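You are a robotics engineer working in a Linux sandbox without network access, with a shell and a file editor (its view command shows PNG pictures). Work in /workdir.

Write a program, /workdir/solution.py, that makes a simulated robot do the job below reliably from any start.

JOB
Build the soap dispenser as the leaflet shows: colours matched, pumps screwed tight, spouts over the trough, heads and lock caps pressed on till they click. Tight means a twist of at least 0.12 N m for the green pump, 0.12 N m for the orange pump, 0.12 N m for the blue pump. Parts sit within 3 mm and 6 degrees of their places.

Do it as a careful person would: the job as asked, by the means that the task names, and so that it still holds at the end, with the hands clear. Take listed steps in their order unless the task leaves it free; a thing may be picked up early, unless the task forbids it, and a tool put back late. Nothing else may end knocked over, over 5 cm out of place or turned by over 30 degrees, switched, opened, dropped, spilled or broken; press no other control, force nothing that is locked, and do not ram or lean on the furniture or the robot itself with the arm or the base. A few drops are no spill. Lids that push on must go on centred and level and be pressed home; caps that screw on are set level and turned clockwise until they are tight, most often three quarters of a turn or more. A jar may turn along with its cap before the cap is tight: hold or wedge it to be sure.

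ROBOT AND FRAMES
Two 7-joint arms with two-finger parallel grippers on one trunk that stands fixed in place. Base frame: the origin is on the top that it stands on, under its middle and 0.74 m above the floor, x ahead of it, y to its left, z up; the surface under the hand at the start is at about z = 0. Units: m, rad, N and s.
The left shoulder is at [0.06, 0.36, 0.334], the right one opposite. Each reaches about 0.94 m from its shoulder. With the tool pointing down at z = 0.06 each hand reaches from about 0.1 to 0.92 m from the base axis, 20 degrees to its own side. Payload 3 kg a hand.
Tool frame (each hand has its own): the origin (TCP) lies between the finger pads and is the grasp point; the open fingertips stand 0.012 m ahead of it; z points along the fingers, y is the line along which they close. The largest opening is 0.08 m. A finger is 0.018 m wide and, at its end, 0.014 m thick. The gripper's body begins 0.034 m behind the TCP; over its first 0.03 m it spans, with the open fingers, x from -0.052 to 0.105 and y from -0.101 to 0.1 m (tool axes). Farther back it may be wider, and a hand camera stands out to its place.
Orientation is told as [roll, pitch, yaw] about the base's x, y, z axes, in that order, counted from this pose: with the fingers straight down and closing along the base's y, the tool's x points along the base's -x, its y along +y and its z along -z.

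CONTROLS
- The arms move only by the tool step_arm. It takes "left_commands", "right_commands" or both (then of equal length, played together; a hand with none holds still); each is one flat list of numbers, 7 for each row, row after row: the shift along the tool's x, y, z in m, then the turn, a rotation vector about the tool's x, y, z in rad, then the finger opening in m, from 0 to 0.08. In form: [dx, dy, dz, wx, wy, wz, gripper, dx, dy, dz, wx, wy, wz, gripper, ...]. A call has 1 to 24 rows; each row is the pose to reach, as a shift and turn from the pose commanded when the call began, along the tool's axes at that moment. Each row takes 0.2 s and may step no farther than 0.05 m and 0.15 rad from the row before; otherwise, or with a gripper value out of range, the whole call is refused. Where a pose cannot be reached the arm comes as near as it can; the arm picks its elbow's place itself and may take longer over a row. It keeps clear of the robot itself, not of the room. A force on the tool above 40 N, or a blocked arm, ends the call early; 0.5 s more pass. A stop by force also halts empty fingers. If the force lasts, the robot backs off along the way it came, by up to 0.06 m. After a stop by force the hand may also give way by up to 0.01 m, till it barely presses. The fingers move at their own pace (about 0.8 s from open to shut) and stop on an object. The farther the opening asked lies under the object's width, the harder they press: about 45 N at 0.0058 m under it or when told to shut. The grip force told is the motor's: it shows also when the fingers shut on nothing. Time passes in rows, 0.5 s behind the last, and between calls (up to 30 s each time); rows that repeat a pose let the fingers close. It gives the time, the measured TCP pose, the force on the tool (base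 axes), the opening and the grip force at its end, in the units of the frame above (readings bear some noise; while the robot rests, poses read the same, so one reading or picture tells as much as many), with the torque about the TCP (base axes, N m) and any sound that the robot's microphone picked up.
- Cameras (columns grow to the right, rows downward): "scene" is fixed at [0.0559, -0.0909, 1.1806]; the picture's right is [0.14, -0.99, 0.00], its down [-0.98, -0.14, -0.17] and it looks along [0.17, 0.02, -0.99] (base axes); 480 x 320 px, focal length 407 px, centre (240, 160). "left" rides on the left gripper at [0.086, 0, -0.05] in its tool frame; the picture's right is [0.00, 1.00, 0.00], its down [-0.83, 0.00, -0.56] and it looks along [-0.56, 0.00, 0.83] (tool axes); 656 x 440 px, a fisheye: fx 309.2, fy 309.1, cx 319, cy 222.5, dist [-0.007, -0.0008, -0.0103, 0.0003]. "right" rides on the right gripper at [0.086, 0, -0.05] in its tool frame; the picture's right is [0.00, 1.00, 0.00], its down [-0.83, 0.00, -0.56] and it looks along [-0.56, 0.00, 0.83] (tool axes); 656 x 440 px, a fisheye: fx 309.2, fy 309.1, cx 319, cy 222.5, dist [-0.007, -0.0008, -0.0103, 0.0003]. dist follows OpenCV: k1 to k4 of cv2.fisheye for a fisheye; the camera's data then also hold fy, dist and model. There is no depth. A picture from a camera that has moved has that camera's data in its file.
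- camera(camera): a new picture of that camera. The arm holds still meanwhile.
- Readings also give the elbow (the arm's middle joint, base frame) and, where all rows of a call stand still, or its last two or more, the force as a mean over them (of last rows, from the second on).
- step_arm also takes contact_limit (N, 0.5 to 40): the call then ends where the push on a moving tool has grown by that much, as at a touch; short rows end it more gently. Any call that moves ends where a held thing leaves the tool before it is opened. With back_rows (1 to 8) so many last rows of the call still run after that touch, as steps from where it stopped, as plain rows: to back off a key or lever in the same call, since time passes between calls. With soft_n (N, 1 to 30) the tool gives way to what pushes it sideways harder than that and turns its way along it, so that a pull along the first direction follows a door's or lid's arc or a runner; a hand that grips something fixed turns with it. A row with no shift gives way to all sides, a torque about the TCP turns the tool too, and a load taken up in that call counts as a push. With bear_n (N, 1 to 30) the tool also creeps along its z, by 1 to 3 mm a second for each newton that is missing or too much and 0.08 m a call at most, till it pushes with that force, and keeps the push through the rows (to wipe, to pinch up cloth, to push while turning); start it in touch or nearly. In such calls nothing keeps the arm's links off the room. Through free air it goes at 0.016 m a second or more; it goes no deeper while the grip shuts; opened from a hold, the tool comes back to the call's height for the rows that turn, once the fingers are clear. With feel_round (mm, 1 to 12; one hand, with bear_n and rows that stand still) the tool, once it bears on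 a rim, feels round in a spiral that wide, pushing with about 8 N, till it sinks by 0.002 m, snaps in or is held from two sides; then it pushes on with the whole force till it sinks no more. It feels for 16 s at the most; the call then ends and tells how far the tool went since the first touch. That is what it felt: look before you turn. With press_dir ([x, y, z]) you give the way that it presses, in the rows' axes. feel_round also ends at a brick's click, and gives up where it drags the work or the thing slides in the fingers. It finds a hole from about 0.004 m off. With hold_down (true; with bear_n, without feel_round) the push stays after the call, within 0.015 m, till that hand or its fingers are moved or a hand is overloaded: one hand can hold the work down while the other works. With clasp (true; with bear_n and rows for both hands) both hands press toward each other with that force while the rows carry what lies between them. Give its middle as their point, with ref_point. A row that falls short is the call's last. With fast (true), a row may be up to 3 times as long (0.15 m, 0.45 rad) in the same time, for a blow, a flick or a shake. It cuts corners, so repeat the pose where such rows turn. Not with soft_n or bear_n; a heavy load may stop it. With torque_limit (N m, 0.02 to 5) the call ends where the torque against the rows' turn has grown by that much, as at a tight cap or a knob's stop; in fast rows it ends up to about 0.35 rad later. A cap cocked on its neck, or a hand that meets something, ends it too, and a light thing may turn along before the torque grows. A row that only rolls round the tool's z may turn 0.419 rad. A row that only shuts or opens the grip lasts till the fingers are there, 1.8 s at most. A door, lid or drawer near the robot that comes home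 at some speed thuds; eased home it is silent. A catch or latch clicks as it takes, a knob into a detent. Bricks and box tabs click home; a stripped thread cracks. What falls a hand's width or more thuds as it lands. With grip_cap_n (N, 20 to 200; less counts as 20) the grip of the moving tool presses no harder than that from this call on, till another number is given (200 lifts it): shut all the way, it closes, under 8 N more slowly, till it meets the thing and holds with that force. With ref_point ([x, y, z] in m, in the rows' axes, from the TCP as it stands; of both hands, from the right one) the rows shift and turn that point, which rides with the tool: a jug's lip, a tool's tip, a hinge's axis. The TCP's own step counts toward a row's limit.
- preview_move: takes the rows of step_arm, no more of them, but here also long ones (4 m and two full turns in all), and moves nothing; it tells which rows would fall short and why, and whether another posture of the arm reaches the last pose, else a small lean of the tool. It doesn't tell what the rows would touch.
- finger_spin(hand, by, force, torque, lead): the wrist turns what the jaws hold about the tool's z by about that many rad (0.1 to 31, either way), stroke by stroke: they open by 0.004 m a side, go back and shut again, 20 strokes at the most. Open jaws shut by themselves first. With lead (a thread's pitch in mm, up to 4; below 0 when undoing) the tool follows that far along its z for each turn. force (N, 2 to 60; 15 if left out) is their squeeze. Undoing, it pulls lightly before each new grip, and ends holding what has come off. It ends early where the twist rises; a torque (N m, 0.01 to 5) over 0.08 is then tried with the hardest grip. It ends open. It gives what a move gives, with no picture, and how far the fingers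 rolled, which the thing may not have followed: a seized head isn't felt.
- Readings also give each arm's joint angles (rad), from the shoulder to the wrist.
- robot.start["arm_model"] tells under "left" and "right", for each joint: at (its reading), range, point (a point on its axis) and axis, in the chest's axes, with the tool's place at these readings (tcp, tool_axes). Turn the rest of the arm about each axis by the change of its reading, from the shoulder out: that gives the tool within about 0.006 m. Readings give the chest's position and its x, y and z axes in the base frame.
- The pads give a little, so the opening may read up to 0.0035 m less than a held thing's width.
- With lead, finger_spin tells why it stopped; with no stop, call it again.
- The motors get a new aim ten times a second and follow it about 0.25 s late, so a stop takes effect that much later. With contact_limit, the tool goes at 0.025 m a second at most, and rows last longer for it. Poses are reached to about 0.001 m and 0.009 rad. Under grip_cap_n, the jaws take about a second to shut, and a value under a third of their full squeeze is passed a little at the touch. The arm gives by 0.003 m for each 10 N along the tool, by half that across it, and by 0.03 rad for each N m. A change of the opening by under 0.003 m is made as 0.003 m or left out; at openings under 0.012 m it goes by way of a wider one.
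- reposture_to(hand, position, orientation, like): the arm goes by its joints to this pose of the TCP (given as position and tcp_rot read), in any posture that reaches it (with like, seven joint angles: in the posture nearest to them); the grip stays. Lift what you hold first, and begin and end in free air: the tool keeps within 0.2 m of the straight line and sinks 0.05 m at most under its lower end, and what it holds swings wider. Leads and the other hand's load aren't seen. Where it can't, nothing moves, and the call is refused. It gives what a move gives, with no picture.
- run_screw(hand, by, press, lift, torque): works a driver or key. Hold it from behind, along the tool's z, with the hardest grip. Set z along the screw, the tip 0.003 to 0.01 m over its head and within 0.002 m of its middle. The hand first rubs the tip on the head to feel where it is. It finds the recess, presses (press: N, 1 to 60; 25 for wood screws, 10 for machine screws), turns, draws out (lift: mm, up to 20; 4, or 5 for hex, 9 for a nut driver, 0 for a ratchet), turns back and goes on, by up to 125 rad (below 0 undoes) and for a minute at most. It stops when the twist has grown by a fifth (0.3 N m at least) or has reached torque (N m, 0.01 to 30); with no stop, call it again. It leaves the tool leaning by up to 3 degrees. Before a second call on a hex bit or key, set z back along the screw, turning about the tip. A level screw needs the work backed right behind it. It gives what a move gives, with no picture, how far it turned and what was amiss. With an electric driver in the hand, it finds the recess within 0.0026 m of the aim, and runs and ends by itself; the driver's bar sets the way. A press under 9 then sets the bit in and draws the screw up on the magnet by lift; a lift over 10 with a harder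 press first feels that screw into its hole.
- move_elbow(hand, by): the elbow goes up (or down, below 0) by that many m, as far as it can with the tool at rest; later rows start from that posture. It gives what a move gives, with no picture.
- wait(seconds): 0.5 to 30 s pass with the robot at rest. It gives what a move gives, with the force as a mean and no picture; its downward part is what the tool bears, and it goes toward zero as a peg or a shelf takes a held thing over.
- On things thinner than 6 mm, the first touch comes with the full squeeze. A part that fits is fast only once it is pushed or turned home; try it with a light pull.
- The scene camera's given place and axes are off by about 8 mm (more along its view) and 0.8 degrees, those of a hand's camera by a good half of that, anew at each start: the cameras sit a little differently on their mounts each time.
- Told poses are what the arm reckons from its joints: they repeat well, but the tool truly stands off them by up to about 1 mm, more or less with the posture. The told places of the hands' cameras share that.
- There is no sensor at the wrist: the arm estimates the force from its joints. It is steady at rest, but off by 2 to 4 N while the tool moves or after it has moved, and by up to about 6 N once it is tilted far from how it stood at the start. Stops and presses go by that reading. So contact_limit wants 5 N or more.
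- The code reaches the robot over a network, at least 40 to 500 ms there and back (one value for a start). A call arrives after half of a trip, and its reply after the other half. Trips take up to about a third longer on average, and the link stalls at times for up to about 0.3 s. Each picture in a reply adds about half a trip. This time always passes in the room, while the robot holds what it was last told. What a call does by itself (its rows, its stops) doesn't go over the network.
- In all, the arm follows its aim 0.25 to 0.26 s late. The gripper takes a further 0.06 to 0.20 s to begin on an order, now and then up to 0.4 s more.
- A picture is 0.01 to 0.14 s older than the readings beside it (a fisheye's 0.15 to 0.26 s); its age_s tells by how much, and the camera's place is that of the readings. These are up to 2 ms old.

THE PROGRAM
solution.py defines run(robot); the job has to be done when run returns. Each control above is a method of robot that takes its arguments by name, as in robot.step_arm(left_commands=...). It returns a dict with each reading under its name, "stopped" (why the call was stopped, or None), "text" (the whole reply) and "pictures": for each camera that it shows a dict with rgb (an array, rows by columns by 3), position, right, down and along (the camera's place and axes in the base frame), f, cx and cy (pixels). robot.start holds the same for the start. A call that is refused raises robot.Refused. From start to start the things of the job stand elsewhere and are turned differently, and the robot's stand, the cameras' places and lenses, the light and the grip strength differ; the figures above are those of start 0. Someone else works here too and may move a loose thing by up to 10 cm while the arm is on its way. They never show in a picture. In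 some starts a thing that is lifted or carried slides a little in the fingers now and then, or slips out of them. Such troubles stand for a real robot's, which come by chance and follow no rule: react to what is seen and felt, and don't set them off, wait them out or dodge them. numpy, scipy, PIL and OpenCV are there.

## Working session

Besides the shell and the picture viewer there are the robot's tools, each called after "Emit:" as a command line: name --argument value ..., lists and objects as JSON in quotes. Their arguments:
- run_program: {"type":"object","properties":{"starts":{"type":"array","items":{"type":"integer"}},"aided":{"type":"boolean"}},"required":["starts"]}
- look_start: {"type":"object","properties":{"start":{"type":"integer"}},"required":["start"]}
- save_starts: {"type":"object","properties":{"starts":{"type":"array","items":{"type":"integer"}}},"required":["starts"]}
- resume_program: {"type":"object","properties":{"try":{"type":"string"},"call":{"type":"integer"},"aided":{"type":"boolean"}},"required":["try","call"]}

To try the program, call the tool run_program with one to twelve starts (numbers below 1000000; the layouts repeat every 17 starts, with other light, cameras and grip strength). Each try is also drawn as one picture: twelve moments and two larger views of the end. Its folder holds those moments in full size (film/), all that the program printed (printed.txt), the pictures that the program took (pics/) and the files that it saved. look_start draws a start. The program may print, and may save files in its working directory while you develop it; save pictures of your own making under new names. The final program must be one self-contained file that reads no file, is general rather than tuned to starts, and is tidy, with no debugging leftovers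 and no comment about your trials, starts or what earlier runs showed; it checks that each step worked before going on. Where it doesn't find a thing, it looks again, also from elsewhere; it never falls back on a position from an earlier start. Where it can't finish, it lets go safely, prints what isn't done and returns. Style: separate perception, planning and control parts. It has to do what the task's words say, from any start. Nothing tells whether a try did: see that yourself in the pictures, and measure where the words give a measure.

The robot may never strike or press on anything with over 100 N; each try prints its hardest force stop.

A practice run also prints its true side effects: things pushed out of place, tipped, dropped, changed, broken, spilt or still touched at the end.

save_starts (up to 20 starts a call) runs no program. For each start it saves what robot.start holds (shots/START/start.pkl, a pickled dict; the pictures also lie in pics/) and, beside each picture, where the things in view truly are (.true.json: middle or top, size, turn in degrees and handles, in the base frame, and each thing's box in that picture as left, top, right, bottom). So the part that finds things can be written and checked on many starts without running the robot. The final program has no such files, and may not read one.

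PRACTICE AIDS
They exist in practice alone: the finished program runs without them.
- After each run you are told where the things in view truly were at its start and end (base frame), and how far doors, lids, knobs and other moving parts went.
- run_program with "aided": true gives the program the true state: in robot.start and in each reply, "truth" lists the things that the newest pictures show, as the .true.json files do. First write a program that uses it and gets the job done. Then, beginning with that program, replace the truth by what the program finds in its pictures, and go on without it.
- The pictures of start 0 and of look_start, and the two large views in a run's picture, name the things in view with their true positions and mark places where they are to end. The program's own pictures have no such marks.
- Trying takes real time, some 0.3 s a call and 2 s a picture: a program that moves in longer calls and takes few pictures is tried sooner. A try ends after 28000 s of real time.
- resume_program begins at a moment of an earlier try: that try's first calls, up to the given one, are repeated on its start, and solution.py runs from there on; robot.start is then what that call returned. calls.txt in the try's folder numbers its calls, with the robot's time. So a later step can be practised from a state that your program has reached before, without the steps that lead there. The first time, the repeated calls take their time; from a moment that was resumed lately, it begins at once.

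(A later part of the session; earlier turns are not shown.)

```bash
cd /workdir; cat src/h_control.py src/i_scout.py
```

```text
# ======================================================================================
# Control: one hand's moves, grip and camera
# ======================================================================================

SWING = np.array([0.9] * 6 + [2.0])     # longest move of each joint in one call
TOUCH = 8                               # force that counts as a touch
OUT_OF_REACH = "out of reach"


class Trouble(Exception):
    """A step did not go as planned."""


class Blocked(Trouble):
    """The hand does not get to where it was meant to go."""


def floats(values):
    return [float(value) for value in np.ravel(values)]


class Hand:
    """Drives one arm and keeps its latest readings."""

    def __init__(self, robot, world, name):
        self.robot, self.world, self.name = robot, world, name
        self.arm = ARMS[name]
        self.camera = None
        self.load = None
        self.way_out = []       # poses that lead from the place of work into free air
        self.clicked = False
        self._read(robot.start)
        self.aim = self.pose
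        self.opening = min(WIDEST, self.width)

    def _read(self, reply):
        def reading(key):
            return reply[f"{self.name}_{key}"]

        self.pose = pose(reading("position"), Rotation.from_euler("xyz", reading("tcp_rot")).as_rotvec()) @ TOOL_DOWN
        self.force, self.torque = np.array(reading("contact_force")), np.array(reading("torque"))
        self.width = reading("gripper_width")
        self.world.postures[self.name] = self.arm.from_readings(np.array(reading("joint angles")))
        self.stopped = reply.get("stopped") or OUT_OF_REACH * (OUT_OF_REACH in reply.get("text", ""))
        self.clicked |= any(sound in (reply.get("heard") or "") for sound in ("snap", "click"))
        if self.stopped:
            self.aim = self.pose
        if self.load:
            self._mind_load()

    def _mind_load(self):
        part = self.load.part
        part.pose = self.pose @ self.load.held
        if "left the tool" in self.stopped or not self.spans(self.load.grip.width):
            part.pose = raised(part.pose, -part.hull.bounds()[0][:, 2].min())
            part.in_hand, part.askew, self.load = False, True, None
            raise Trouble(f"the {part} has slipped out of the fingers")

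    @property
    def posture(self):
        return self.world.postures[self.name]

    @property
    def boxes(self):
        return hand_boxes(self.width, self.load.part, self.load.held) if self.load else hand_boxes(self.width)

    def play(self, tools, **options):
        """Runs the tool through the poses, one row each. Tells whether it got to the end."""
        for first in range(0, len(tools), 24):
            steps = [inverse(self.aim) @ tool for tool in tools[first:first + 24]]
            rows = [[*step[:3, 3], *turn_of(step), self.opening] for step in steps]
            reply = self.robot.step_arm(**{f"{self.name}_commands": floats(rows)}, **options)
            self.aim = self.aim @ pose(steps[-1][:3, 3], turn_of(steps[-1]))
            self._read(reply)
            if self.stopped:
                return False
        return True

    def move(self, *tools, step=0.025, **options):
        return self.play(densely([self.aim, *tools], step, 0.12)[1:], **options)

    def open_to(self, opening):
        if opening != self.opening:
            self.opening = opening
            self.play([self.aim])

    def creep(self, *tools, gently=False):
        """Moves on till the first touch; gently where one is expected. Tells whether there was none."""
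        return self.move(*tools, step=0.0025 if gently else 0.008, contact_limit=TOUCH)

    def steer(self, tool, points):
        """Goes to the pose, and makes up for sticking joints till the points, which ride with the tool, are in line."""
        self.move(tool)
        for _ in range(3):
            if np.linalg.norm((apply(self.pose, points) - apply(tool, points))[:, :2], axis=1).max() < 0.5 * MM:
                break
            self.move(*between(self.aim, tool @ inverse(self.pose) @ self.aim, [0.6]))

    def bear(self, force, **options):
        """Pushes straight down for a second."""
        self.play([self.aim] * 5, bear_n=force, press_dir=floats(-self.aim[2, :3]), **options)
        self.aim = self.pose

    def retreat(self):
        """Goes on along the way out, if it is still on it, and opens empty fingers. Tells whether it got to the end."""
        free = self.move(*[tool for tool in self.way_out if tool[2, 3] > self.pose[2, 3] + MM])
        self.way_out = []
        if free and not self.load:
            self.open_to(WIDEST)
        return free

    def spans(self, width):
        """Whether the shut fingers have something of that width between them."""
        return max(0.3 * width, width - 6 * MM) < self.width < width + 3 * MM

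    def close_on(self, part, grip):
        """Shuts the fingers, which centre and square the part between them. Tells whether they hold it."""
        self.open_to(0)
        if self.spans(grip.width):
            meant = inverse(grip.tool)
            off = (inverse(self.pose) @ part.pose - meant)[:3, 3] * (1, 0, 1)
            self.load = Load(part, grip, shifted(meant, off * (np.linalg.norm(off) < 3 * MM)), part.pose)
            part.in_hand, part.on, part.askew, self.clicked = True, None, False, False
        return part.in_hand

    def let_go(self):
        load, self.load = self.load, None
        load.part.in_hand = False
        self.open_to(load.grip.open)

    def swing(self, posture, split=True):
        """A straight move of the joints. One that is refused is tried in halves, and then as a move of the tool."""
        tool = self.arm.tool(posture)
        angles = Rotation.from_matrix((tool @ TOOL_DOWN)[:3, :3]).as_euler("xyz")
        try:
            reply = self.robot.reposture_to(hand=self.name, position=floats(tool[:3, 3]), orientation=floats(angles),
                                            like=floats(self.arm.to_readings(posture)))
        except self.robot.Refused:
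            if split:
                self.swing((self.posture + posture) / 2, False)
                self.swing(posture, False)
            else:
                self.move(*self.arm.tool(np.linspace(self.posture, posture, 6)[1:]))
        else:
            self.aim = tool
            self._read(reply)
        if self.stopped:
            raise Blocked(f"the {self.name} arm was stopped on its way: {self.stopped}")

    def route(self, posture):
        """A path round everything that is known, and over the clutter if there is one; or None."""
        space = Space(self.world, self.name, self.world.things, other_posture=self.world.postures[OTHER[self.name]])
        return space.path(posture, self.boxes, CLUTTER) or space.path(posture, self.boxes, 0)

    def travel(self, posture):
        self.retreat()
        path = self.route(posture)
        if not path and self.pose[2, 3] < 0.3 and self.creep(raised(self.aim, 0.05)):
            path = self.route(posture)
        if not path:
            raise Blocked(f"the {self.name} arm finds no free path")
        for goal in path:
            count = math.ceil(np.abs((goal - self.posture) / SWING).max())
            for stop in np.linspace(self.posture, goal, count + 1)[1:]:
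                self.swing(stop)

    def look(self):
        self._read(self.robot.wait(seconds=0.5))
        picture = self.robot.camera(camera=self.name)["pictures"][self.name]
        if self.camera is None:
            axes = Rotation.from_matrix(np.c_[picture["right"], picture["down"], picture["along"]])
            self.camera = Camera(inverse(self.pose) @ pose(picture["position"], axes.as_rotvec()), np.zeros(2))
        load = self.load and self.load.part.kind.shape.hull.at(self.load.held)
        return View(picture, self.pose, self.width, self.camera, arm_balls(self.world.postures), load)


class Crew:
    """Both hands. Only one of them is away from its parking posture at a time."""

    def __init__(self, robot, world):
        self.hands = {name: Hand(robot, world, name) for name in HANDS}

    def __iter__(self):
        return iter(self.hands.values())

    @property
    def loaded(self):
        return next((hand for hand in self if hand.load), None)

    def park(self, names=HANDS):
        for name in names:
            if np.abs(self.hands[name].posture - PARK).max() > 0.05:
                self.hands[name].travel(PARK)

    def bring(self, name, posture):
        self.park([OTHER[name]])
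        self.hands[name].travel(posture)
        return self.hands[name]
# ======================================================================================
# The job: getting to know the room and the things
# ======================================================================================

# Grids of points over which the table is searched, one after another: their x, and their y from the stand's.
SWEEPS = (((0.13, 0.42), (-0.39, -0.13, 0.13, 0.39)), ((0.02, 0.28, 0.55), (-0.52, -0.26, 0, 0.26, 0.52)),
          ((0.15, 0.4), (-0.65, -0.2, 0.2, 0.65)))


class Scout:
    """Takes the pictures that tell where the room and the things are."""

    def __init__(self, world, crew):
        self.world, self.crew = world, crew

    def views_from(self, stations):
        views = []
        for name, posture in stations:
            try:
                views.append(self.crew.bring(name, posture).look())
            except Blocked as trouble:
                print(f"a view is left out: {trouble}")
        return views

    def views_of(self, point, distances, count, hands=None, unlike=()):
        return self.views_from(vantages(self.world, hands or self.crew, point, distances, count, [view.pose for view in unlike]))

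    def overview(self):
        return self.views_from([(name, posture) for name in HANDS for posture in (PEER, PARK)])

    def learn_room(self):
        """Raises the hands and finds the table, the walls and the leaflet from above."""
        world = self.world
        ahead, left = np.max([hand.pose[:2, 3] for hand in self.crew], 0) + 0.13
        world.room = Boxes.joined([blanket(0.28, beyond=0.42), walls(max(0.75, ahead), max(0.5, left))])
        for hand in self.crew:
            hand.move(raised(hand.aim, 0.1))
        self.crew.park()
        views = self.overview()
        for hand in self.crew:
            hand.camera.table_tint = table_tint([view for view in views if view.camera is hand.camera])
        world.table = Survey(views).table()
        world.leaflet.pose = find_leaflet(world, views)
        if world.leaflet.pose is not None:
            world.room = walls(*world.table[1])
        return views

    def calibrate(self, views):
        """Learns how each camera truly sits on its hand, from views all round the stand."""
        world = self.world
        for hand in self.crew:
            for _ in range(3):
                matches = survey_of(world, views).matches(world.stand, np.eye(4), 1)
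                if matches:
                    place = matches[0][1]
                    around = self.views_of(place[:3, 3] + (0, 0, 0.02), (0.27, 0.35), 8, [hand])
                    trials = [calibrate(world.stand, place @ planar(yaw=twin), around, [world.leaflet])
                              for twin in STAND.twins if around]
                    support, mount = max(trials, key=lambda trial: trial[0], default=(0, None))
                    if support > 0.65:
                        hand.camera.mount = mount
                        break
                views = self.overview()
            else:
                print(f"the {hand.name} camera stays as it was told")

    def survey(self, recalibrate=False):
        """Finds everything anew. Looks closer at what has fallen or is in doubt, and elsewhere for what is missing."""
        world, views = self.world, [hand.look() for hand in self.crew] + self.overview()
        if world.stand.pose is None:
            world.stand.pose = getattr(survey_of(world, views).find(world.stand), "pose", None)
        middle = np.mean(world.table, 0)[1] if world.stand.pose is None else world.stand.pose[1, 3]
        unsure = [part for part in world.parts if part.askew]
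        for tries, (xs, ys) in enumerate(SWEEPS):
            sought = {thing: thing.pose for thing in unsure if thing.pose is not None}
            if not tries or len(sought) < len(unsure):
                views += self.sweep(xs, middle + np.array(ys))
            for thing, place in sought.items():
                thing.askew |= tries > 1 and thing in world.parts
                views += self.views_of(place[:3, 3], (0.22, 0.28, 0.35), 4 if thing.askew else 2)
            doubtful = locate(world, views)
            if recalibrate and not tries:
                marks = [thing for thing in world.besides(*doubtful) if thing.kind not in (LEAFLET, CRADLE, PLATE, CAP)]
                Adjustment(marks, views, world.besides(*marks)).refine()
                doubtful = locate(world, views)
            strayed = [thing for thing, place in sought.items() if thing.askew and distance(thing.pose, place) > 0.05]
            unsure = doubtful + [thing for thing in strayed if thing not in doubtful]
            if not unsure:
                break

    def seek_stand(self, hand):
        """Looks for the stand round its last known place. Tells whether it was found."""
        views = self.views_of(self.world.stand.pose[:3, 3], (0.3, 0.38), 3, [hand])
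        return bool(views) and relocate_stand(self.world, views)

    def sweep(self, xs, ys):
        stations = [station for x in xs for y in ys for station in vantages(self.world, self.crew, (x, y, 0), (0.35,), 1)]
        return self.views_from(sorted(stations, key=lambda station: (station[0], station[1][0])))
```

```bash
cd /workdir; cat src/j_job.py; cat dev/hook.py
```

```text
# ======================================================================================
# The job: building the dispenser
# ======================================================================================

ATTEMPTS = 12
GOES_ON = {PUMP: BOTTLE, HEAD: PUMP}
LEAD = 0.0032 / (2 * math.pi)       # of a pump's thread, for each radian
THREAD = 11.0                       # a pump is not expected to be tight before it has turned that far
TIGHT = 0.4                         # well over the twist that is asked, since its reading is coarse


def corrected(tools, first):
    """The poses, moved together so that they begin at first."""
    return [first @ inverse(tools[0]) @ tool for tool in tools]


def far_apart(a, b):
    return distance(a, b) > 8 * MM or angle_between(a, b) > 0.15


def screwed(tool, turn):
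    return tool @ planar(z=LEAD * turn, yaw=turn)


class Builder:
    """Carries out the steps of the leaflet and checks each of them."""

    def __init__(self, robot):
        self.robot, self.world = robot, World()
        self.crew = Crew(robot, self.world)
        self.scout = Scout(self.world, self.crew)

    def build(self):
        self.scout.calibrate(self.scout.learn_room())
        self.scout.survey(recalibrate=True)
        for part in self.world.parts:
            for attempt in range(ATTEMPTS):
                try:
                    if attempt:
                        self.recover(afresh=attempt % 2 == 0)
                    self.install(part)
                    break
                except Trouble as trouble:
                    print(f"{part}: {trouble}")
            else:
                return

    def install(self, part):
        for _ in range(8):
            if not part.seated:
                self.carry(part)
        if not part.seated:
            raise Trouble("it does not get to its seat")
        if not part.done:
            self.screw(part) if part.kind is PUMP else self.tap_home(part)

    def recover(self, afresh):
        """Gets the hands clear and finds out what has changed. To begin afresh, a load is set down first."""
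        for hand in self.crew:
            hand.retreat()
        hand = self.crew.loaded
        if hand:
            part, grip = hand.load.part, hand.load.grip
            if self.scout.seek_stand(hand) and not afresh:
                return
            self.set_down()
            part.failed.add((hand.name, grip))
        self.scout.survey()

    def set_down(self):
        for _ in range(3):
            hand = self.crew.loaded
            if hand:
                self.put(placing(self.world, hand.name, hand.load, False))

    def carry(self, part):
        """One carry that brings the part nearer to its seat."""
        world, hand = self.world, self.crew.loaded
        if world.stand.pose is None or part.pose is None:
            raise Trouble("it is nowhere to be seen")
        if hand:
            self.put(placing(world, hand.name, hand.load, hand.load.part is part))
            return
        way = next_transfer(world, part)
        if not way:
            part.failed.clear()
            raise Trouble("no hand can get at it")
        try:
            if not self.take(way):
                return
        except Blocked:
            way.part.failed.add((way.hand, way.grip))
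            if self.crew.hands[way.hand].stopped != OUT_OF_REACH:
                raise
        else:
            self.put(way)

    def take(self, way):
        """Picks the part up. Tells whether it did: one that is not quite where it was thought to be needs a new plan."""
        world, part, believed = self.world, way.part, way.part.pose
        hand = self.crew.bring(way.hand, way.take.posture)
        views = [hand.look()]
        if part.on:
            sighted(world, part.on, views)
        if not sighted(world, part, views):
            raise Trouble(f"the {part} is not where it was")
        if far_apart(part.pose, believed):
            return False
        hand.open_to(way.grip.open)
        hand.way_out = [part.pose @ inverse(believed) @ tool for tool in way.take.tools]
        if not hand.creep(*hand.way_out[-1:1:-1]):
            raise Blocked("something is in the way")
        if not examine(world, part, views + [hand.look()]):
            raise Trouble(f"the {part} is not where it was")
        if far_apart(part.pose, believed):
            return False
        tools = hand.way_out = [part.pose @ inverse(believed) @ tool for tool in way.take.tools]
        to_table = fingers(way.grip.open).at(tools[0]).bounds()[0][:, 2].min() < 1.5 * MM
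        free = hand.creep(tools[1]) and hand.creep(raised(tools[0], -2 * MM * to_table), gently=to_table)
        if not free and distance(hand.pose, tools[0]) > 2.5 * MM:
            raise Blocked("something is in the way")
        if not hand.close_on(part, way.grip):
            hand.open_to(way.grip.open)
            raise Blocked("the fingers missed it")
        if not hand.retreat():
            hand.let_go()
            hand.way_out, part.askew = tools, True
            raise Blocked(f"the {part} does not come free")
        return True

    def aim(self, hand, way, closely):
        """Looks at the part in the fingers and at its seat. Gives the part's place and the tool's pose for it."""
        world, part, place, view = self.world, way.part, way.leave.place, hand.look()
        hand.load.held = fit_in_hand(world, part, hand.load.held, view).pose
        if way.seats:
            if not (confirm(world, world.stand, [view], 1, or_hide=True) if closely else
                    sighted(world, world.stand, [self.look_past_bar(hand) if part.kind is BAR else view])):
                raise Trouble("the stand is not where it was")
            place = world.goal(part, place)
            if closely and part.kind in GOES_ON:
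                below = world.part(GOES_ON[part.kind], part.colour)
                confirm(world, below, [view], 0.7)
                place[:2, 3] = below.pose[:2, 3]
        return place, place @ inverse(hand.load.held)

    def look_past_bar(self, hand):
        """The bar in the hand hides the stand, unless the hand steps aside."""
        space, here = Space(self.world, hand.name, self.world.things), hand.aim
        for side in (0.06, -0.06, 0):
            aside = shifted(here, side * self.world.stand.pose[:3, 1])
            if space.gap(hand.boxes, [aside])[0] > 0.01 and space.course([here, aside], hand.boxes, hand.posture[None]):
                break
        hand.move(aside)
        return hand.look()

    def put(self, way):
        """Brings the part in the hand to its place and lets go of it, unless that needs a new plan."""
        world, part, kind, leave = self.world, way.part, way.part.kind, way.leave
        if not leave:
            raise Trouble(f"there is no room to set the {part} down")
        hand = self.crew.bring(way.hand, leave.posture)
        place, tool = self.aim(hand, way, closely=False)
        if far_apart(raised(tool, leave.short), leave.tools[0]):
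            return
        hand.way_out = corrected(leave.tools, raised(tool, leave.short))
        above = min(kind.entry, 0.021) + 0.004 if way.seats else leave.short + 0.008
        if not hand.creep(*hand.way_out[-1:0:-1], raised(tool, above)):
            above = hand.pose[2, 3] - tool[2, 3] + 0.004
            if above > kind.entry + 0.016 or not hand.move(raised(tool, above)):
                raise Trouble("something is in the way")
        place, tool = self.aim(hand, way, closely=True)
        low, high = kind.shape.outline.bounds()
        hand.steer(raised(tool, above), apply(hand.load.held, [(low[0, 0], 0, 0), (high[0, 0], 0, 0)]))
        hand.creep(raised(hand.aim, (leave.short or -0.005) - above), gently=True)
        if way.seats:
            self.seat(hand, leave.short)
        hand.way_out = corrected(leave.tools, hand.aim)
        hand.let_go()
        part.pose, part.on = place, world.stand if way.seats else None
        part.failed.clear()
        self.check(hand, part)

    def seat(self, hand, short):
        """Feels the part into its seat if it has touched down on a rim, and presses it home if it clicks in."""
        part = hand.load.part

        def height():
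            return part.pose[2, 3] - part.seat[2, 3] - part.kind.proud - short

        rim = min(part.kind.entry - part.kind.proud - short, part.kind.snag)
        for _ in range(3):
            before = height()
            if before < min(0.003, rim / 3) or hand.clicked:
                break
            hand.bear(10, feel_round=4)
            if height() > before - 1.5 * MM:
                break
        if part.kind in (CAP, HEAD):
            for force in (15, 22, 30, 30):
                if not hand.clicked and height() < rim + 4 * MM:
                    hand.bear(force)
            part.fast = hand.clicked
        if not part.fast and height() > 0.6 * rim:
            raise Trouble("it does not go into its seat")
        if short and height() < -MM:
            hand.move(raised(hand.aim, -height()))

    def check(self, hand, part):
        """Leaves a part that was just let go, and makes sure that it has stayed where it was put."""
        hand.move(*hand.way_out[1:3])
        views = [hand.look()]
        hand.retreat()
        if part.seated and part.kind in (PLATE, TROUGH, BAR):
            views += self.scout.views_of(part.pose[:3, 3], (0.2, 0.26, 0.33), 2, [hand], unlike=views)
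        if not (part.fast or fit_in_seat(self.world, part, views) if part.seated else sighted(self.world, part, views)):
            part.on, part.askew = None, True
            raise Trouble(f"the {part} did not stay as it was put")

    def work_on(self, part, height, opening, sweeps):
        """Brings a hand over a seated part. Gives the hand, the tool's pose for its work, and its sweep."""
        world, believed = self.world, self.world.stand.pose
        plan = stance(world, part, height, opening, sweeps)
        if not plan:
            raise Trouble("no hand can get at it")
        hand = self.crew.bring(plan.hand, plan.posture)
        views = [hand.look()]
        if not sighted(world, world.stand, views) or far_apart(world.stand.pose, believed):
            raise Trouble("the stand is not where it was")
        found = fit_in_seat(world, part, views)
        if not found:
            part.on, part.askew = None, True
            raise Trouble("it is not on its seat")
        tool = world.stand.pose @ inverse(believed) @ plan.tools[0]
        tool[:2, 3] = found.pose[:2, 3]
        hand.open_to(opening)
        hand.way_out = corrected(plan.tools, tool)
        return hand, tool, plan.sweep

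    def tap_home(self, part):
        """Presses a cap or a head home with the shut fingertips, harder than a push with a set force can."""
        top = part.kind.shape.outline.bounds()[1][0, 2]
        hand, tool, _ = self.work_on(part, top + FINGER_AHEAD, 0, [0])
        hand.clicked = False
        hand.creep(raised(tool, -0.003))
        for depth in (0.007, 0.01, 0.013):
            if not hand.clicked:
                hand.move(raised(hand.pose, -depth), step=0.002)
        part.fast = hand.clicked or hand.pose[2, 3] < tool[2, 3] + part.kind.proud / 2
        hand.retreat()
        if not part.fast:
            raise Trouble("it does not click home")

    def screw(self, pump):
        """Turns the pump clockwise, stroke by stroke, till the twist is high and stays so."""
        opening = 0.042
        hand, tool, sweep = self.work_on(pump, 0.019, opening, [0.9, 0.6, 0.35])
        start, slack, tight = screwed(tool, -sweep), [], False
        hand.move(raised(start, 0.04))
        try:
            for count in range(math.ceil(THREAD / sweep) + 2):
                if not (hand.move(start) if count else hand.creep(start)):
                    raise Trouble("something is in the way")
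                hand.open_to(0)
                if not hand.spans(pump.kind.grips[0].width):
                    raise Trouble("the fingers missed it")
                tight = self.stroke(hand, 2 * sweep, slack, TIGHT if pump.turned + 2 * sweep > THREAD else 2 * TIGHT)
                pump.turned += angle_between(start, hand.pose)
                hand.open_to(opening)
                if tight:
                    break
        finally:
            hand.open_to(opening)
            hand.way_out = [raised(hand.aim, 0.06)]
        hand.retreat()
        if not tight:
            raise Trouble("it turns without getting tight")
        found = pump.turned < THREAD and fit_in_seat(self.world, pump, [hand.look()])
        if found and found.pose[2, 3] > pump.seat[2, 3] + pump.kind.proud / 2:
            raise Trouble("it binds before it is down")
        pump.fast = True

    @staticmethod
    def stroke(hand, turn, slack, limit):
        """Turns what the hand grips; where it resists, in small steps. Tells whether the twist passes the limit and stays up.

        The readings of the twist that were taken without a load are gathered in slack.
        """
        def twist_after(step):
            hand.play([screwed(hand.aim, step)] * 2)
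            return hand.torque[2] - np.mean(slack)

        start, twists = hand.aim, []
        slack.append(hand.torque[2])
        if hand.move(screwed(start, turn), torque_limit=0.2):
            slack.append(hand.torque[2])
        while len(twists) < 7 and angle_between(start, hand.aim) < turn - 0.05:
            twists.append(twist_after(0.07))
            if max(sum(twists[-count:]) / math.sqrt(count) for count in (1, 2, 3)) > limit:
                if twists[-1] > 1.5 * TIGHT or twist_after(0.03) + twist_after(0.03) > 1.3 * TIGHT:
                    return True
        return False

    def finish(self):
        """Leaves nothing in the hands, takes them out of the way and tells what is not done."""
        for step in (self.set_down, self.crew.park):
            try:
                step()
            except (Trouble, self.robot.Refused) as trouble:
                print(trouble)
        missing = [str(part) for part in self.world.parts if not part.done]
        print("not done: " + ", ".join(missing) if missing else "the dispenser is built")


def run(robot):
    builder = Builder(robot)
    try:
        builder.build()
    except (Trouble, robot.Refused) as trouble:
        print(trouble)
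    builder.finish()
import pickle,time
np.set_printoptions(precision=3,suppress=True,linewidth=170)
_LOG=open('log.txt','w'); CLK=[0]
def log(*a): print(*a,file=_LOG,flush=True)
_print=print
def print(*a,**k):
    _print(*a,**k)
    if 'file' not in k: log('!!',*a)
def show(T): return '['+' '.join(f'{x:.1f}' for x in T[:3,3]*1000)+'|'+' '.join(f'{x:.1f}' for x in np.degrees(turn_of(T)))+']'
_vi=View.__init__
def _vi2(s,picture,*a): _vi(s,picture,*a); s.pic={k:picture[k] for k in('rgb','f','fy','cx','cy','dist')}; s.opening=a[1]
View.__init__=_vi2
_lk=Hand.look; NV=[0]
def _lk2(s):
    v=_lk(s); v.side=s.name; NV[0]+=1; v.n=NV[0]; w=s.world
    v.load=s.load and (w.parts.index(s.load.part),s.load.held)
    if w.stand.pose is not None: pickle.dump(dict(vdict(v),world=wdict(w)),open(f'v{v.n}.pkl','wb'))
    return v
Hand.look=_lk2
def vdict(v): return dict(pic=v.pic,tool=v.tool,mount=v.camera.mount,tint=v.camera.table_tint,balls=v.balls,hand=v.side,opening=v.opening,load=v.load,n=v.n)
def wdict(w): return dict(table=w.table,things=[(t.pose,None if t.on is None else w.fixtures.index(t.on)) for t in w.fixtures+w.parts],in_hand=[k for k,p in enumerate(w.parts) if p.in_hand],askew=[k for k,p in enumerate(w.parts) if p.askew])
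_loc=locate; NL=[0]; QUIET=[0]
def locate(w,views):
    QUIET[0]=1; before=wdict(w); d=_loc(w,views); NL[0]+=1; QUIET[0]=0
    pickle.dump(dict(views=[vdict(v) for v in views],before=before,after=wdict(w)),open(f'locate{NL[0]}.pkl','wb'))
    moved=[f'{t}{show(t.pose)}' for t,(P,_) in zip(w.fixtures+w.parts,before['things']) if P is not None and t.pose is not None and distance(P,t.pose)>0.006]
    log('locate',NL[0],len(views),'doubt',[str(t) for t in d],'moved',moved); return d
_cal=calibrate
def calibrate(t,g,V,sc):
    QUIET[0]=1; f,M=_cal(t,g,V,sc); QUIET[0]=0
    if f>0.5: log('cal',len(V),round(f,2),show(inverse(V[0].camera.mount)@M))
    return f,M
_ar=Adjustment.refine
def _ar2(s):
    r=_ar(s)
    if len(s.things)>1: log('adjust',round(r,2),*[show(inverse(M)@c.mount) for M,c in zip(s.mounts,s.cameras)])
    return r
Adjustment.refine=_ar2
_fit=fit
def fit(thing,guess,views,play,*a,**k):
    f=_fit(thing,guess,views,play,*a,**k)
    if not QUIET[0] and NL[0]: log(f'     fit v{views[-1].n} {thing} {play[0]*1000:.1f}',show(inverse(guess)@f.pose),f'{f.support:.2f}/{f.count}')
    return f
_rd=Hand._read
def _rd2(s,r):
    CLK[0]=r.get('clock')
    try: _rd(s,r)
    finally:
        if s.stopped or r.get('heard'): log(f'     t={CLK[0]} z={s.pose[2,3]*1000:.1f} F={s.force} Tz={s.torque[2]:.2f} w={s.width}',r.get('heard') or '',s.stopped[:150])
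Hand._read=_rd2
def _trace(cls,name,before,after=None):
    f=getattr(cls,name)
    def g(s,*a,**k):
        if before: log(before(s,*a,**k))
        r=f(s,*a,**k)
        if after: log(after(s,r,*a,**k))
        return r
    setattr(cls,name,g)
_trace(Builder,'take',lambda s,w:f"== t={CLK[0]} cpu={time.process_time():.0f} take {w.part} {w.hand} grip#{w.part.kind.grips.index(w.grip) if w.grip in w.part.kind.grips else -1} {w.grip.cost:.1f}+{w.take.cost:.1f}+{w.leave.cost:.1f} {'' if w.seats else 'RELAY '+show(w.leave.place)}",lambda s,r,w:f'   took {r} w={s.crew.hands[w.hand].width}')
def _rel(s,h): p=h.load.part; return show(inverse(s.world.goal(p,p.pose))@p.pose)
_trace(Builder,'seat',lambda s,h,short:f'   touch {_rel(s,h)} short={short}',lambda s,r,h,short:f'   seated {_rel(s,h)} fast={h.load.part.fast}')
_trace(Builder,'recover',lambda s,afresh:f'== t={CLK[0]} recover {afresh}',lambda s,r,afresh:f'   recovered t={CLK[0]} cpu={time.process_time():.0f}')
_trace(Scout,'seek_stand',None,lambda s,r,h:f'   seek {r} {show(s.world.stand.pose)}{tline(s.world.stand)}')
_trace(Builder,'screw',lambda s,p:f'== t={CLK[0]} screw {p}',lambda s,r,p:f'   screwed t={CLK[0]}')
_trace(Builder,'tap_home',lambda s,p:f'== t={CLK[0]} tap {p}')
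_trace(Hand,'steer',None,lambda s,r,t,P:f'   miss {((apply(s.pose,P)-apply(t,P))[:,:2]*1000).round(1).tolist()}')

# ---- truth logging (aided tries only)
KN={'dispenser stand':STAND,'square bottle':BOTTLE,'name plate':PLATE,'lock bar':BAR,'drip trough':TROUGH,'pump':PUMP,'pump head':HEAD,'lock cap':CAP}
MID={STAND:(0,0,.0535),BOTTLE:(0,0,.051),PLATE:(0,0,.016),BAR:(0,0,.003),TROUGH:(0,0,.0085),PUMP:(0,0,-.0146),HEAD:(0,-.0205,.01),CAP:(0,0,.0097)}
TRUTH=[None]; SEEN={}
def truth_of(th):
    best=None
    for t in TRUTH[0] or []:
        n=t['name']; col=n.split()[0] if n.split()[0] in COLOURS else ''
        if KN.get(n[len(col):].strip()) is th.kind and col==th.colour:
            e=np.array(t['centre'])-apply(th.pose,MID[th.kind])
            if best is None or np.linalg.norm(e)<np.linalg.norm(best[0]): best=(e,t)
    return best
def tline(th):
    b=truth_of(th)
    if not b: return ''
    e,t=b; return f" T{(e@th.pose[:3,:3]*1000).round(1).tolist()} yaw{np.degrees(wrap(np.radians(t['yaw'])-yaw_of(th.pose),2*math.pi/th.kind.turns)) if th.kind.turns!=ROUND else 0:.1f} tilt{t['tilt']}/{np.degrees(tilt_of(th.pose)):.0f}"
class Spy:
    def __init__(s,r): s._r=r
    def __getattr__(s,k): return getattr(s._r,k)
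    def camera(s,**k):
        r=s._r.camera(**k); TRUTH[0]=r.get('truth')
        for t in TRUTH[0] or []:
            old=SEEN.get(t['name']); c=np.array(t['centre']); SEEN[t['name']]=(c,t['yaw'],t['tilt'])
            held=any(p.in_hand and t['name'].startswith(p.colour) and KN.get(t['name'][len(p.colour):].strip()) is p.kind for p in W[0].parts)
            if held: SEEN[t['name']]=None
            elif old and t['name']!='lock cap' and (np.linalg.norm(c-old[0])>0.0035 or abs(t['tilt']-old[2])>4): log(f"   ** v{NV[0]+1} {t['name']} {old[0]} -> {c} yaw {old[1]}->{t['yaw']} tilt {t['tilt']}")
        return r
W=[None]
_bi=Builder.__init__
def _bi2(s,robot): _bi(s,Spy(robot)); W[0]=s.world
Builder.__init__=_bi2
_fih=fit_in_hand
def fit_in_hand(world,part,held,view):
    f=_fih(world,part,held,view); log(f'   hand v{view.n} before{tline(replace(part,pose=view.tool@held))} after{tline(replace(part,pose=view.tool@f.pose))} d={show(inverse(held)@f.pose)}'); return f
_vd=vdict
def vdict(v): return dict(_vd(v),truth=TRUTH[0])
_cf=confirm
def confirm(world,thing,views,shift,**k):
    r=_cf(world,thing,views,shift,**k)
    if shift<=1 and thing.kind in MID: log(f'       {thing} {r}{tline(thing)}')
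    return r
_pl=Hand.play
def _pl2(s,tools,**o):
    t0=s.torque[2]; r=_pl(s,tools,**o)
    if len(tools)==2 and tools[0] is tools[1]: log(f'     test Tz {t0:.2f} -> {s.torque[2]:.2f} lag {angle_between(s.pose,tools[0]):.3f} z={s.pose[2,3]*1000:.1f}')
    if 'torque_limit' in o: log(f'     stroke {r} Tz {t0:.2f} -> {s.torque[2]:.2f} Fz {s.force[2]} z={s.pose[2,3]*1000:.1f} w={s.width}')
    return r
Hand.play=_pl2
_fis=fit_in_seat
def fit_in_seat(world,part,view):
    got=[]; global fit; f0=fit
    def fit(*a,**k): got.append(f0(*a,**k)); return got[-1]
    try: r=_fis(world,part,view)
    finally: fit=f0
    log(f'   inseat v{view[-1].n} {part} {bool(r)} {show(inverse(part.pose)@got[0].pose)} {got[0].support:.2f}/{got[0].count}{tline(part)}'); return r
_ff=find_fallen
def find_fallen(world,survey,part):
    f=_ff(world,survey,part); log(f'   fallen {part} {show(f.pose)} {f.support:.2f}/{f.count} askew={part.askew}{tline(replace(part,pose=f.pose))}'); return f
def _rp(s,**k):
    try: return s._r.reposture_to(**k)
    except s._r.Refused as e:
        log('   REFUSED',k['hand'],'from',W[0].postures[k['hand']].round(3).tolist(),'to',ARMS[k['hand']].from_readings(np.array(k['like'])).round(3).tolist(),'other',W[0].postures[OTHER[k['hand']]].round(2).tolist(),e); raise
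Spy.reposture_to=_rp
```

```bash
cd /workdir; cat lib.py; cat t90.py; cat t91.py; cat t84.py; cat t23.py; cat lg.sh; ls runs | tail -15
```

```text
import glob,pickle,time,sys,warnings
import numpy as np
for _f in sorted(glob.glob('/workdir/src/*.py')): exec(compile(open(_f).read(),_f,'exec'))
DEBUG=False
np.set_printoptions(precision=4,suppress=True,linewidth=170)
BASEBALLS=np.array([(0.06,y,z,0.08) for y in(-.36,.36) for z in(0.05,0.14,0.22,0.3)])
def told(p):
    T=np.eye(4); T[:3,:3]=Rotation.from_matrix(np.c_[p['right'],p['down'],p['along']]).as_matrix(); T[:3,3]=p['position']; return T
def oldview(run,n,mount=None,opening=0.08):
    d=pickle.load(open(f'{run}/{n}.pkl','rb')); p=d['pic']; tool=np.eye(4); tool[:3,3],tool[:3,:3]=d['pose']
    M=np.eye(4); M[:3,:3]=np.c_[(0,1,0),(-0.8267,0,-0.5627),(-0.5627,0,0.8267)]; M[:3,:3]=Rotation.from_matrix(M[:3,:3]).as_matrix(); M[:3,3]=(0.086,0,-0.05)
    v=View(p,told(p)@inverse(M),opening,Camera(M,None) if mount is None else mount,BASEBALLS); v.rgb=p['rgb']
    if v.camera.table_tint is None: v.camera.table_tint=mode_tint(v)
    v.x=0; v.name=n; v.truth=d.get('truth'); return v
def show(T): return f'{(T[:3,3]*1000).round(2)} yaw {np.degrees(yaw_of(T)):.2f} tilt {np.degrees(tilt_of(T)):.2f}'
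def overlay(items,size=(480,360),cols=4,name='pics/a.png',pad=12,whole=False):
    """items: (view,[(kind,pose)...],scenery,label)"""
    ims=[]
    for v,things,scen,label in items:
        uvs=[v.project(EdgeScan(k,P,v,scen,2).points) for k,P in things]; uv=np.vstack(uvs+[np.zeros((0,2))])
        if not len(uv) or whole: lo,hi=np.array([0,0.]),np.array([656,440.])
        else: lo,hi=uv.min(0)-pad,uv.max(0)+pad
        sc=min(size[0]/(hi-lo)[0],size[1]/(hi-lo)[1]); c=(lo+hi)/2
        M=np.array([[-sc,0,size[0]/2+sc*c[0]],[0,-sc,size[1]/2+sc*c[1]]])
        im=cv2.warpAffine(v.rgb,M,size,flags=cv2.INTER_CUBIC); im=(255*(im/255.)**0.7).astype(np.uint8)
        for u,col in zip(uvs,itertools.cycle([(255,0,60),(255,255,0),(0,255,255)])):
            for q in u@M[:,:2].T+M[:,2]: cv2.circle(im,(int(q[0]*16),int(q[1]*16)),12,col,-1,cv2.LINE_AA,4)
        cv2.putText(im,label,(3,14),0,0.5,(255,255,0)); ims.append(im)
    cols=min(cols,len(ims))
    while len(ims)%cols: ims.append(ims[0]*0)
    cv2.imwrite(name,np.vstack([np.hstack(ims[i:i+cols]) for i in range(0,len(ims),cols)])[...,::-1])

def mode_tint(v):
    t=v.raw_tint.values[20:-20:3,100:-100:3].reshape(-1,2); c=np.median(t,0)
    for r in(0.1,0.06,0.04,0.03,0.03): c=t[np.linalg.norm(t-c,axis=1)<r].mean(0)
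    return c

def views_of(f,told=False):
    cams={}; V=[]
    for d in pickle.load(open(f,'rb')):
        cam=cams.setdefault(d['hand'],Camera(d['told'] if told else d['mount'],d['tint']))
        v=View(d['pic'],d['tool'],0.08,cam,d['balls']); v.rgb=d['pic']['rgb']; v.side=d['hand']; V.append(v)
    return V

def survey_views(run):
    cams={}; out={}
    for f in ('mid','cal_left','cal_right','high'):
        out[f]=[]
        for d in pickle.load(open(f'{run}/{f}.pkl','rb')):
            cam=cams.setdefault(d['hand'],Camera(d['mount'],d['tint']))
            if f.startswith('cal'): cam.mount=d['mount']
            v=View(d['pic'],d['tool'],0.08,cam,d['balls']); v.rgb=d['pic']['rgb']; v.side=d['hand']; out[f].append(v)
    return out
def srun(i): return sorted(glob.glob(f'runs/02[0-2]_start{i}/mid.pkl'))[-1][:-8]
def set_world(w,d):
    w.table=d['table']; w.room=walls(*w.table[1]); w.postures={h:PARK for h in HANDS}
    for t,(P,on) in zip(w.fixtures+w.parts,d['things']): t.pose=P; t.on=None if on is None else w.fixtures[on]
    for k in d.get('askew',[]): w.parts[k].askew=True
    for k in d.get('in_hand',[]): w.parts[k].in_hand=True
    return w
def mkviews(L):
    cams={}; V=[]
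    for d in L:
        v=View(d['pic'],d['tool'],d.get('opening',0.08),cams.setdefault(d['hand'],Camera(d['mount'],d['tint'])),d['balls']); v.rgb=d['pic']['rgb']; v.side=d['hand']; V.append(v)
    return V
def wdict(w): return dict(table=w.table,things=[(t.pose,None if t.on is None else w.fixtures.index(t.on)) for t in w.fixtures+w.parts])
Ls=pickle.load(open('/workdir/layouts.pkl','rb'))
def err(i,t):
    o=[]
    if t.pose is None: return (999,0)
    for k,c,P in Ls[i%17]:
        if k==t.kind.name and c==t.colour:
            D=inverse(P)@t.pose; o.append((np.linalg.norm(D[:3,3])*1000,0 if t.kind.turns==ROUND else np.degrees(wrap(yaw_of(D),2*math.pi/t.kind.turns))))
    return min(o) if o else (-1,0)
def errs(i,w): return ' '.join(f'{t}!{e[0]:.0f}/{e[1]:.0f}' for t in w.fixtures+w.parts for e in[err(i,t)] if e[0]>2.5 or abs(e[1])>2.5)
def found(i): return set_world(World(),pickle.load(open(f'/workdir/found{i}.pkl','rb')))
BGR={'green':(60,160,60),'orange':(0,130,255),'blue':(220,100,30),'wood':(120,170,200),'grey':(110,110,110)}
def topmap(w,label='',extra=(),sc=480,x=(-0.1,0.85),y=(-0.7,0.85)):
    im=np.full((int((x[1]-x[0])*sc),int((y[1]-y[0])*sc),3),255,np.uint8)
    def px(P): return np.c_[(y[1]-P[:,1])*sc,(x[1]-P[:,0])*sc]
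    def draw(B,col,fill=True):
        for c in B.corners():
            h=cv2.convexHull((px(c)*16).astype(np.int32))
            cv2.fillConvexPoly(im,h,col,cv2.LINE_AA,4) if fill else cv2.polylines(im,[h],True,col,1,cv2.LINE_AA,4)
    draw(w.room,(220,220,220)); draw(ROBOT_FITTINGS,(200,200,200))
    for s in(-1,1): cv2.circle(im,tuple(px(np.array([[0.06,0.36*s]]))[0].astype(int)),int(0.07*sc),(150,150,150),1)
    for t in w.things: draw(t.hull,BGR[t.tint] if t.kind not in(BAR,TROUGH,CAP) else (200,0,200),t.kind is not LEAFLET and t.kind is not STAND)
    for B,col in extra: draw(B,col,False)
    cv2.putText(im,label,(3,16),0,0.6,(0,0,0)); return im
def sheet(ims,cols=2,name='pics/a.png'):
    ims=list(ims)
    while len(ims)%cols: ims.append(ims[0]*0)
    cv2.imwrite(name,np.vstack([np.hstack(ims[i:i+cols]) for i in range(0,len(ims),cols)]))
def orthoview(v,c,half,z,px=500):
    g=np.linspace(half,-half,px); P=np.stack([c[0]+g[:,None]+0*g,c[1]+g[None,:]+0*g[:,None],z+0*g[:,None]+0*g],-1)
    im=cv2.remap(v.rgb,v.project(P).astype(np.float32),None,cv2.INTER_CUBIC); im=(255*(im/255.)**0.8).astype(np.uint8)[...,::-1].copy()
    for a in np.arange(-1,1,0.05):
        for ax in (0,1):
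            k=int(round((c[ax]+half-a)/(2*half)*(px-1)))
            if 0<=k<px:
                s=im[k] if ax==0 else im[:,k]; s[::6]=(0,255,255)
                cv2.putText(im,f'{a*1000:.0f}',(0,k) if ax==0 else (k,10),0,0.35,(0,255,255))
    return im
def wire(v,B,im,col=(0,255,255),sc=1):
    for c in B.corners():
        for i in range(8):
            for b in (1,2,4):
                if not i&b:
                    P=np.linspace(c[i],c[i|b],40); ok=apply(inverse(v.pose),P)[:,2]>0.01; u=v.project(P)[ok]*sc
                    if len(u)>1: cv2.polylines(im,[(u*16).astype(np.int32)],False,col,1,cv2.LINE_AA,4)
    return im
def bright(v,sc=1): return cv2.resize((255*(v.rgb/255.)**0.7).astype(np.uint8)[...,::-1],None,fx=sc,fy=sc,interpolation=cv2.INTER_CUBIC)

def lv(run,n):
    """a logged view and the world at that time"""
    d=pickle.load(open(f'{run}/v{n}.pkl','rb')); w=set_world(World(),d['world'])
    for k in d['world'].get('in_hand',[]): w.parts[k].in_hand=True
    load=d['load'] and w.parts[d['load'][0]].kind.shape.hull.at(d['load'][1])
    v=View(d['pic'],d['tool'],d['opening'],Camera(d['mount'],d['tint']),d['balls'],load); v.rgb=d['pic']['rgb']; v.side=d['hand']; v.load=d['load']; v.n=n
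    return v,w
def crop(v,point,half=60,size=400,label='',draw=()):
    c=v.project(np.array([point]))[0]; sc=size/(2*half)
    M=np.array([[-sc,0,size/2+sc*c[0]],[0,-sc,size/2+sc*c[1]]])
    im=cv2.warpAffine(v.rgb,M,(size,size),flags=cv2.INTER_CUBIC); im=(255*(im/255.)**0.7).astype(np.uint8)[...,::-1].copy()
    for pts,col in draw:
        for q in v.project(pts)@M[:,:2].T+M[:,2]: cv2.circle(im,(int(q[0]*16),int(q[1]*16)),12,col,-1,cv2.LINE_AA,4)
    cv2.putText(im,label,(3,14),0,0.5,(0,255,255)); return im
# seat checks on logged views
from lib import *
import re
KN={'name plate':PLATE,'trough':TROUGH,'lock bar':BAR,'bottle':BOTTLE}
def cases(pat):
    for r in sorted(glob.glob(f'runs/{pat}')):
        L=open(r+'/log.txt').read().split('\n'); last=0
        for i,l in enumerate(L):
            m=re.match(r'\s+(fit|hand) v(\d+)',l)
            if m and m[1]=='hand': last=int(m[2])
            m=re.match(r'\s+inseat v(\d+) (.*?) (True|False) (.*)',l)
            if m and any(k in m[2] for k in KN):
                n=int(m[1]); V=[lv(r,k) for k in range(last+1,n+1)]; w=V[-1][1]; V=[v for v,_ in V]
                p=min([p for p in w.parts if str(p)==m[2]],key=lambda p:0)
                yield r[-2:],n,w,p,V,m[3],m[4]
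def sh(T): return '['+' '.join(f'{x:.1f}' for x in T[:3,3]*1000)+'|'+' '.join(f'{x:.1f}' for x in np.degrees(turn_of(T)))+']'
if __name__=='__main__':
  for r,n,w,p,V,ok,rest in cases(sys.argv[1]):
    if p.kind.name not in sys.argv[2].split(','): continue
    s0=w.stand.pose; w2=p.on; p.on=None; p0=p.pose
    c=confirm(w,w.stand,V,1.5); p.on=w.stand; p.pose=w.goal(p,p0)
    out=[]
    for z in (0,2.5,5,8):
        f=fit(p,raised(p.pose,z*MM),V,spread(0.7,0.7,0.5,np.degrees((0.5+z/2)*MM/levers(p))[0],np.degrees((0.5+z/2)*MM/levers(p))[1],0.3),w.besides(p)); out.append(f)
    b=max(out,key=lambda f:f.support)
    print(r,n,len(V),str(p)[:9],ok[0],'stand',c,sh(inverse(s0)@w.stand.pose).split('|')[0],' '.join(f'{f.support:.2f}' for f in out),sh(inverse(p.pose)@b.pose),rest[rest.index(' T'):] if ' T' in rest else '',flush=True)
# last known true tilts
import pickle,glob,sys,re
for r in sorted(glob.glob(f'runs/{sys.argv[1]}')):
    fs=sorted(glob.glob(r+'/v*.pkl'),key=lambda f:int(re.findall(r'v(\d+)\.pkl',f)[0])); H={}
    for f in fs:
        for t in pickle.load(open(f,'rb')).get('truth') or []:
            if 'plate' in t['name'] and 'holder' not in t['name'] and abs(t['centre'][2]-0.026)<0.0015:
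                h=H.setdefault(t['name'][:5],[])
                if not h or h[-1][1]!=t['tilt']: h.append((re.findall(r'v(\d+)\.pkl',f)[0],t['tilt']))
    print(r[-2:],' | '.join(k+' '+' '.join(f'{n}:{t}' for n,t in h) for k,h in H.items()))
# plans from the world after a logged locate: run:n:part
from lib import *
for a in sys.argv[1:]:
    run,n,k=a.split(':'); d=pickle.load(open(f'runs/{run}/locate{n}.pkl','rb')); w=set_world(World(),d['after']); p=w.parts[int(k)]; out=[]; t=time.time()
    print(a,p,show(p.pose),p.askew,end=' ')
    for _ in range(5):
        T=next_transfer(w,p)
        if not T: out.append('NONE'); break
        g=T.part.kind.grips.index(T.grip) if T.grip in T.part.kind.grips else -1
        out.append(('' if T.seats else 'RELAY-')+f"{T.part}:{T.hand[0]}#{g} {T.grip.cost:.1f}+{T.take.cost:.1f}+{T.leave.cost:.1f} to {T.leave.place[:2,3].round(2)} tilt{np.degrees(tilt_of(T.leave.place)):.0f}")
        T.part.pose=T.leave.place; T.part.on=None; T.part.askew=False
        if T.seats: break
    print(' | '.join(out),round(time.time()-t),flush=True)
from lib import *
import collections
def why(w,p,place,rise,hand):
    S=Space(w,hand,w.besides(p)); C=collections.Counter(); bestgap=(-1,)
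    for k,g in enumerate(p.kind.grips):
        held=inverse(g.tool)
        if PALM.gaps_to(p.kind.shape.hull.at(held), 0.01).min() < PALM_GAP: continue
        for pl in [x@g.tool@planar(y=g.drag)@held for x in alike(p,place)]:
            tool=pl@g.tool; a=S.gap(PALM,[tool],0.02)[0]; b=S.gap(fingers(g.open),[tool],0.01)[0]
            bestgap=max(bestgap,(round(min(a-PALM_GAP,b-FINGER_GAP),4),k,round(a,4),round(b,4)))
            if a<PALM_GAP: C['palm']+=1; continue
            if b<FINGER_GAP: C['finger']+=1; continue
            Q=S.arm.postures(tool); Q=Q[S.arm.slack(Q)>JOINT_SLACK]
            if not len(Q): C['ik']+=1; continue
            gp=S.arm_gap(S.arm.frames(Q),hand_boxes(g.open,p,held)).max()
            if gp<0: C['arm']+=1; C['armgap']=max(C.get('armgap',-999),round(gp*1000)); continue
            C['ok' if visit(S,p,[pl],held,g.open,rise) else 'way']+=1
    return dict(C),tuple(map(float,bestgap))
for i,k in eval(sys.argv[1]):
    w=found(i); p=w.parts[k]
    if i in (6,13):
        for c,P in zip(w.of_kind(CAP),[P for k,c,P in Ls[i] if k=='lock cap']): c.pose=P
    for q in w.parts[:k]: q.pose=w.goal(q); q.on=w.stand
    print(i,p,(p.pose[:3,3]*1000).round())
    for h in HANDS: print('    ',h,why(w,p,p.pose,p.kind.lift,h))
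#!/bin/sh
# lg.sh run from-pattern count
grep -v '^     fit\|^   miss' runs/$1/log.txt | sed 's/stopped in row [0-9]* (\(left\|right\) hand): the force on the tool changed.*/TOUCH/; s/; the commanded pose.*//; s/left_\|right_//g' | grep -m${5:-1} -B${3:-0} -A${4:-20} -- "$2" | cut -c1-${W:-200}
037_start60
037_start61
037_start62
038_start63
038_start64
038_start65
038_start66
038_start67
038_start68
038_start69
038_start70
038_start71
038_start72
038_start73
038_start74
```

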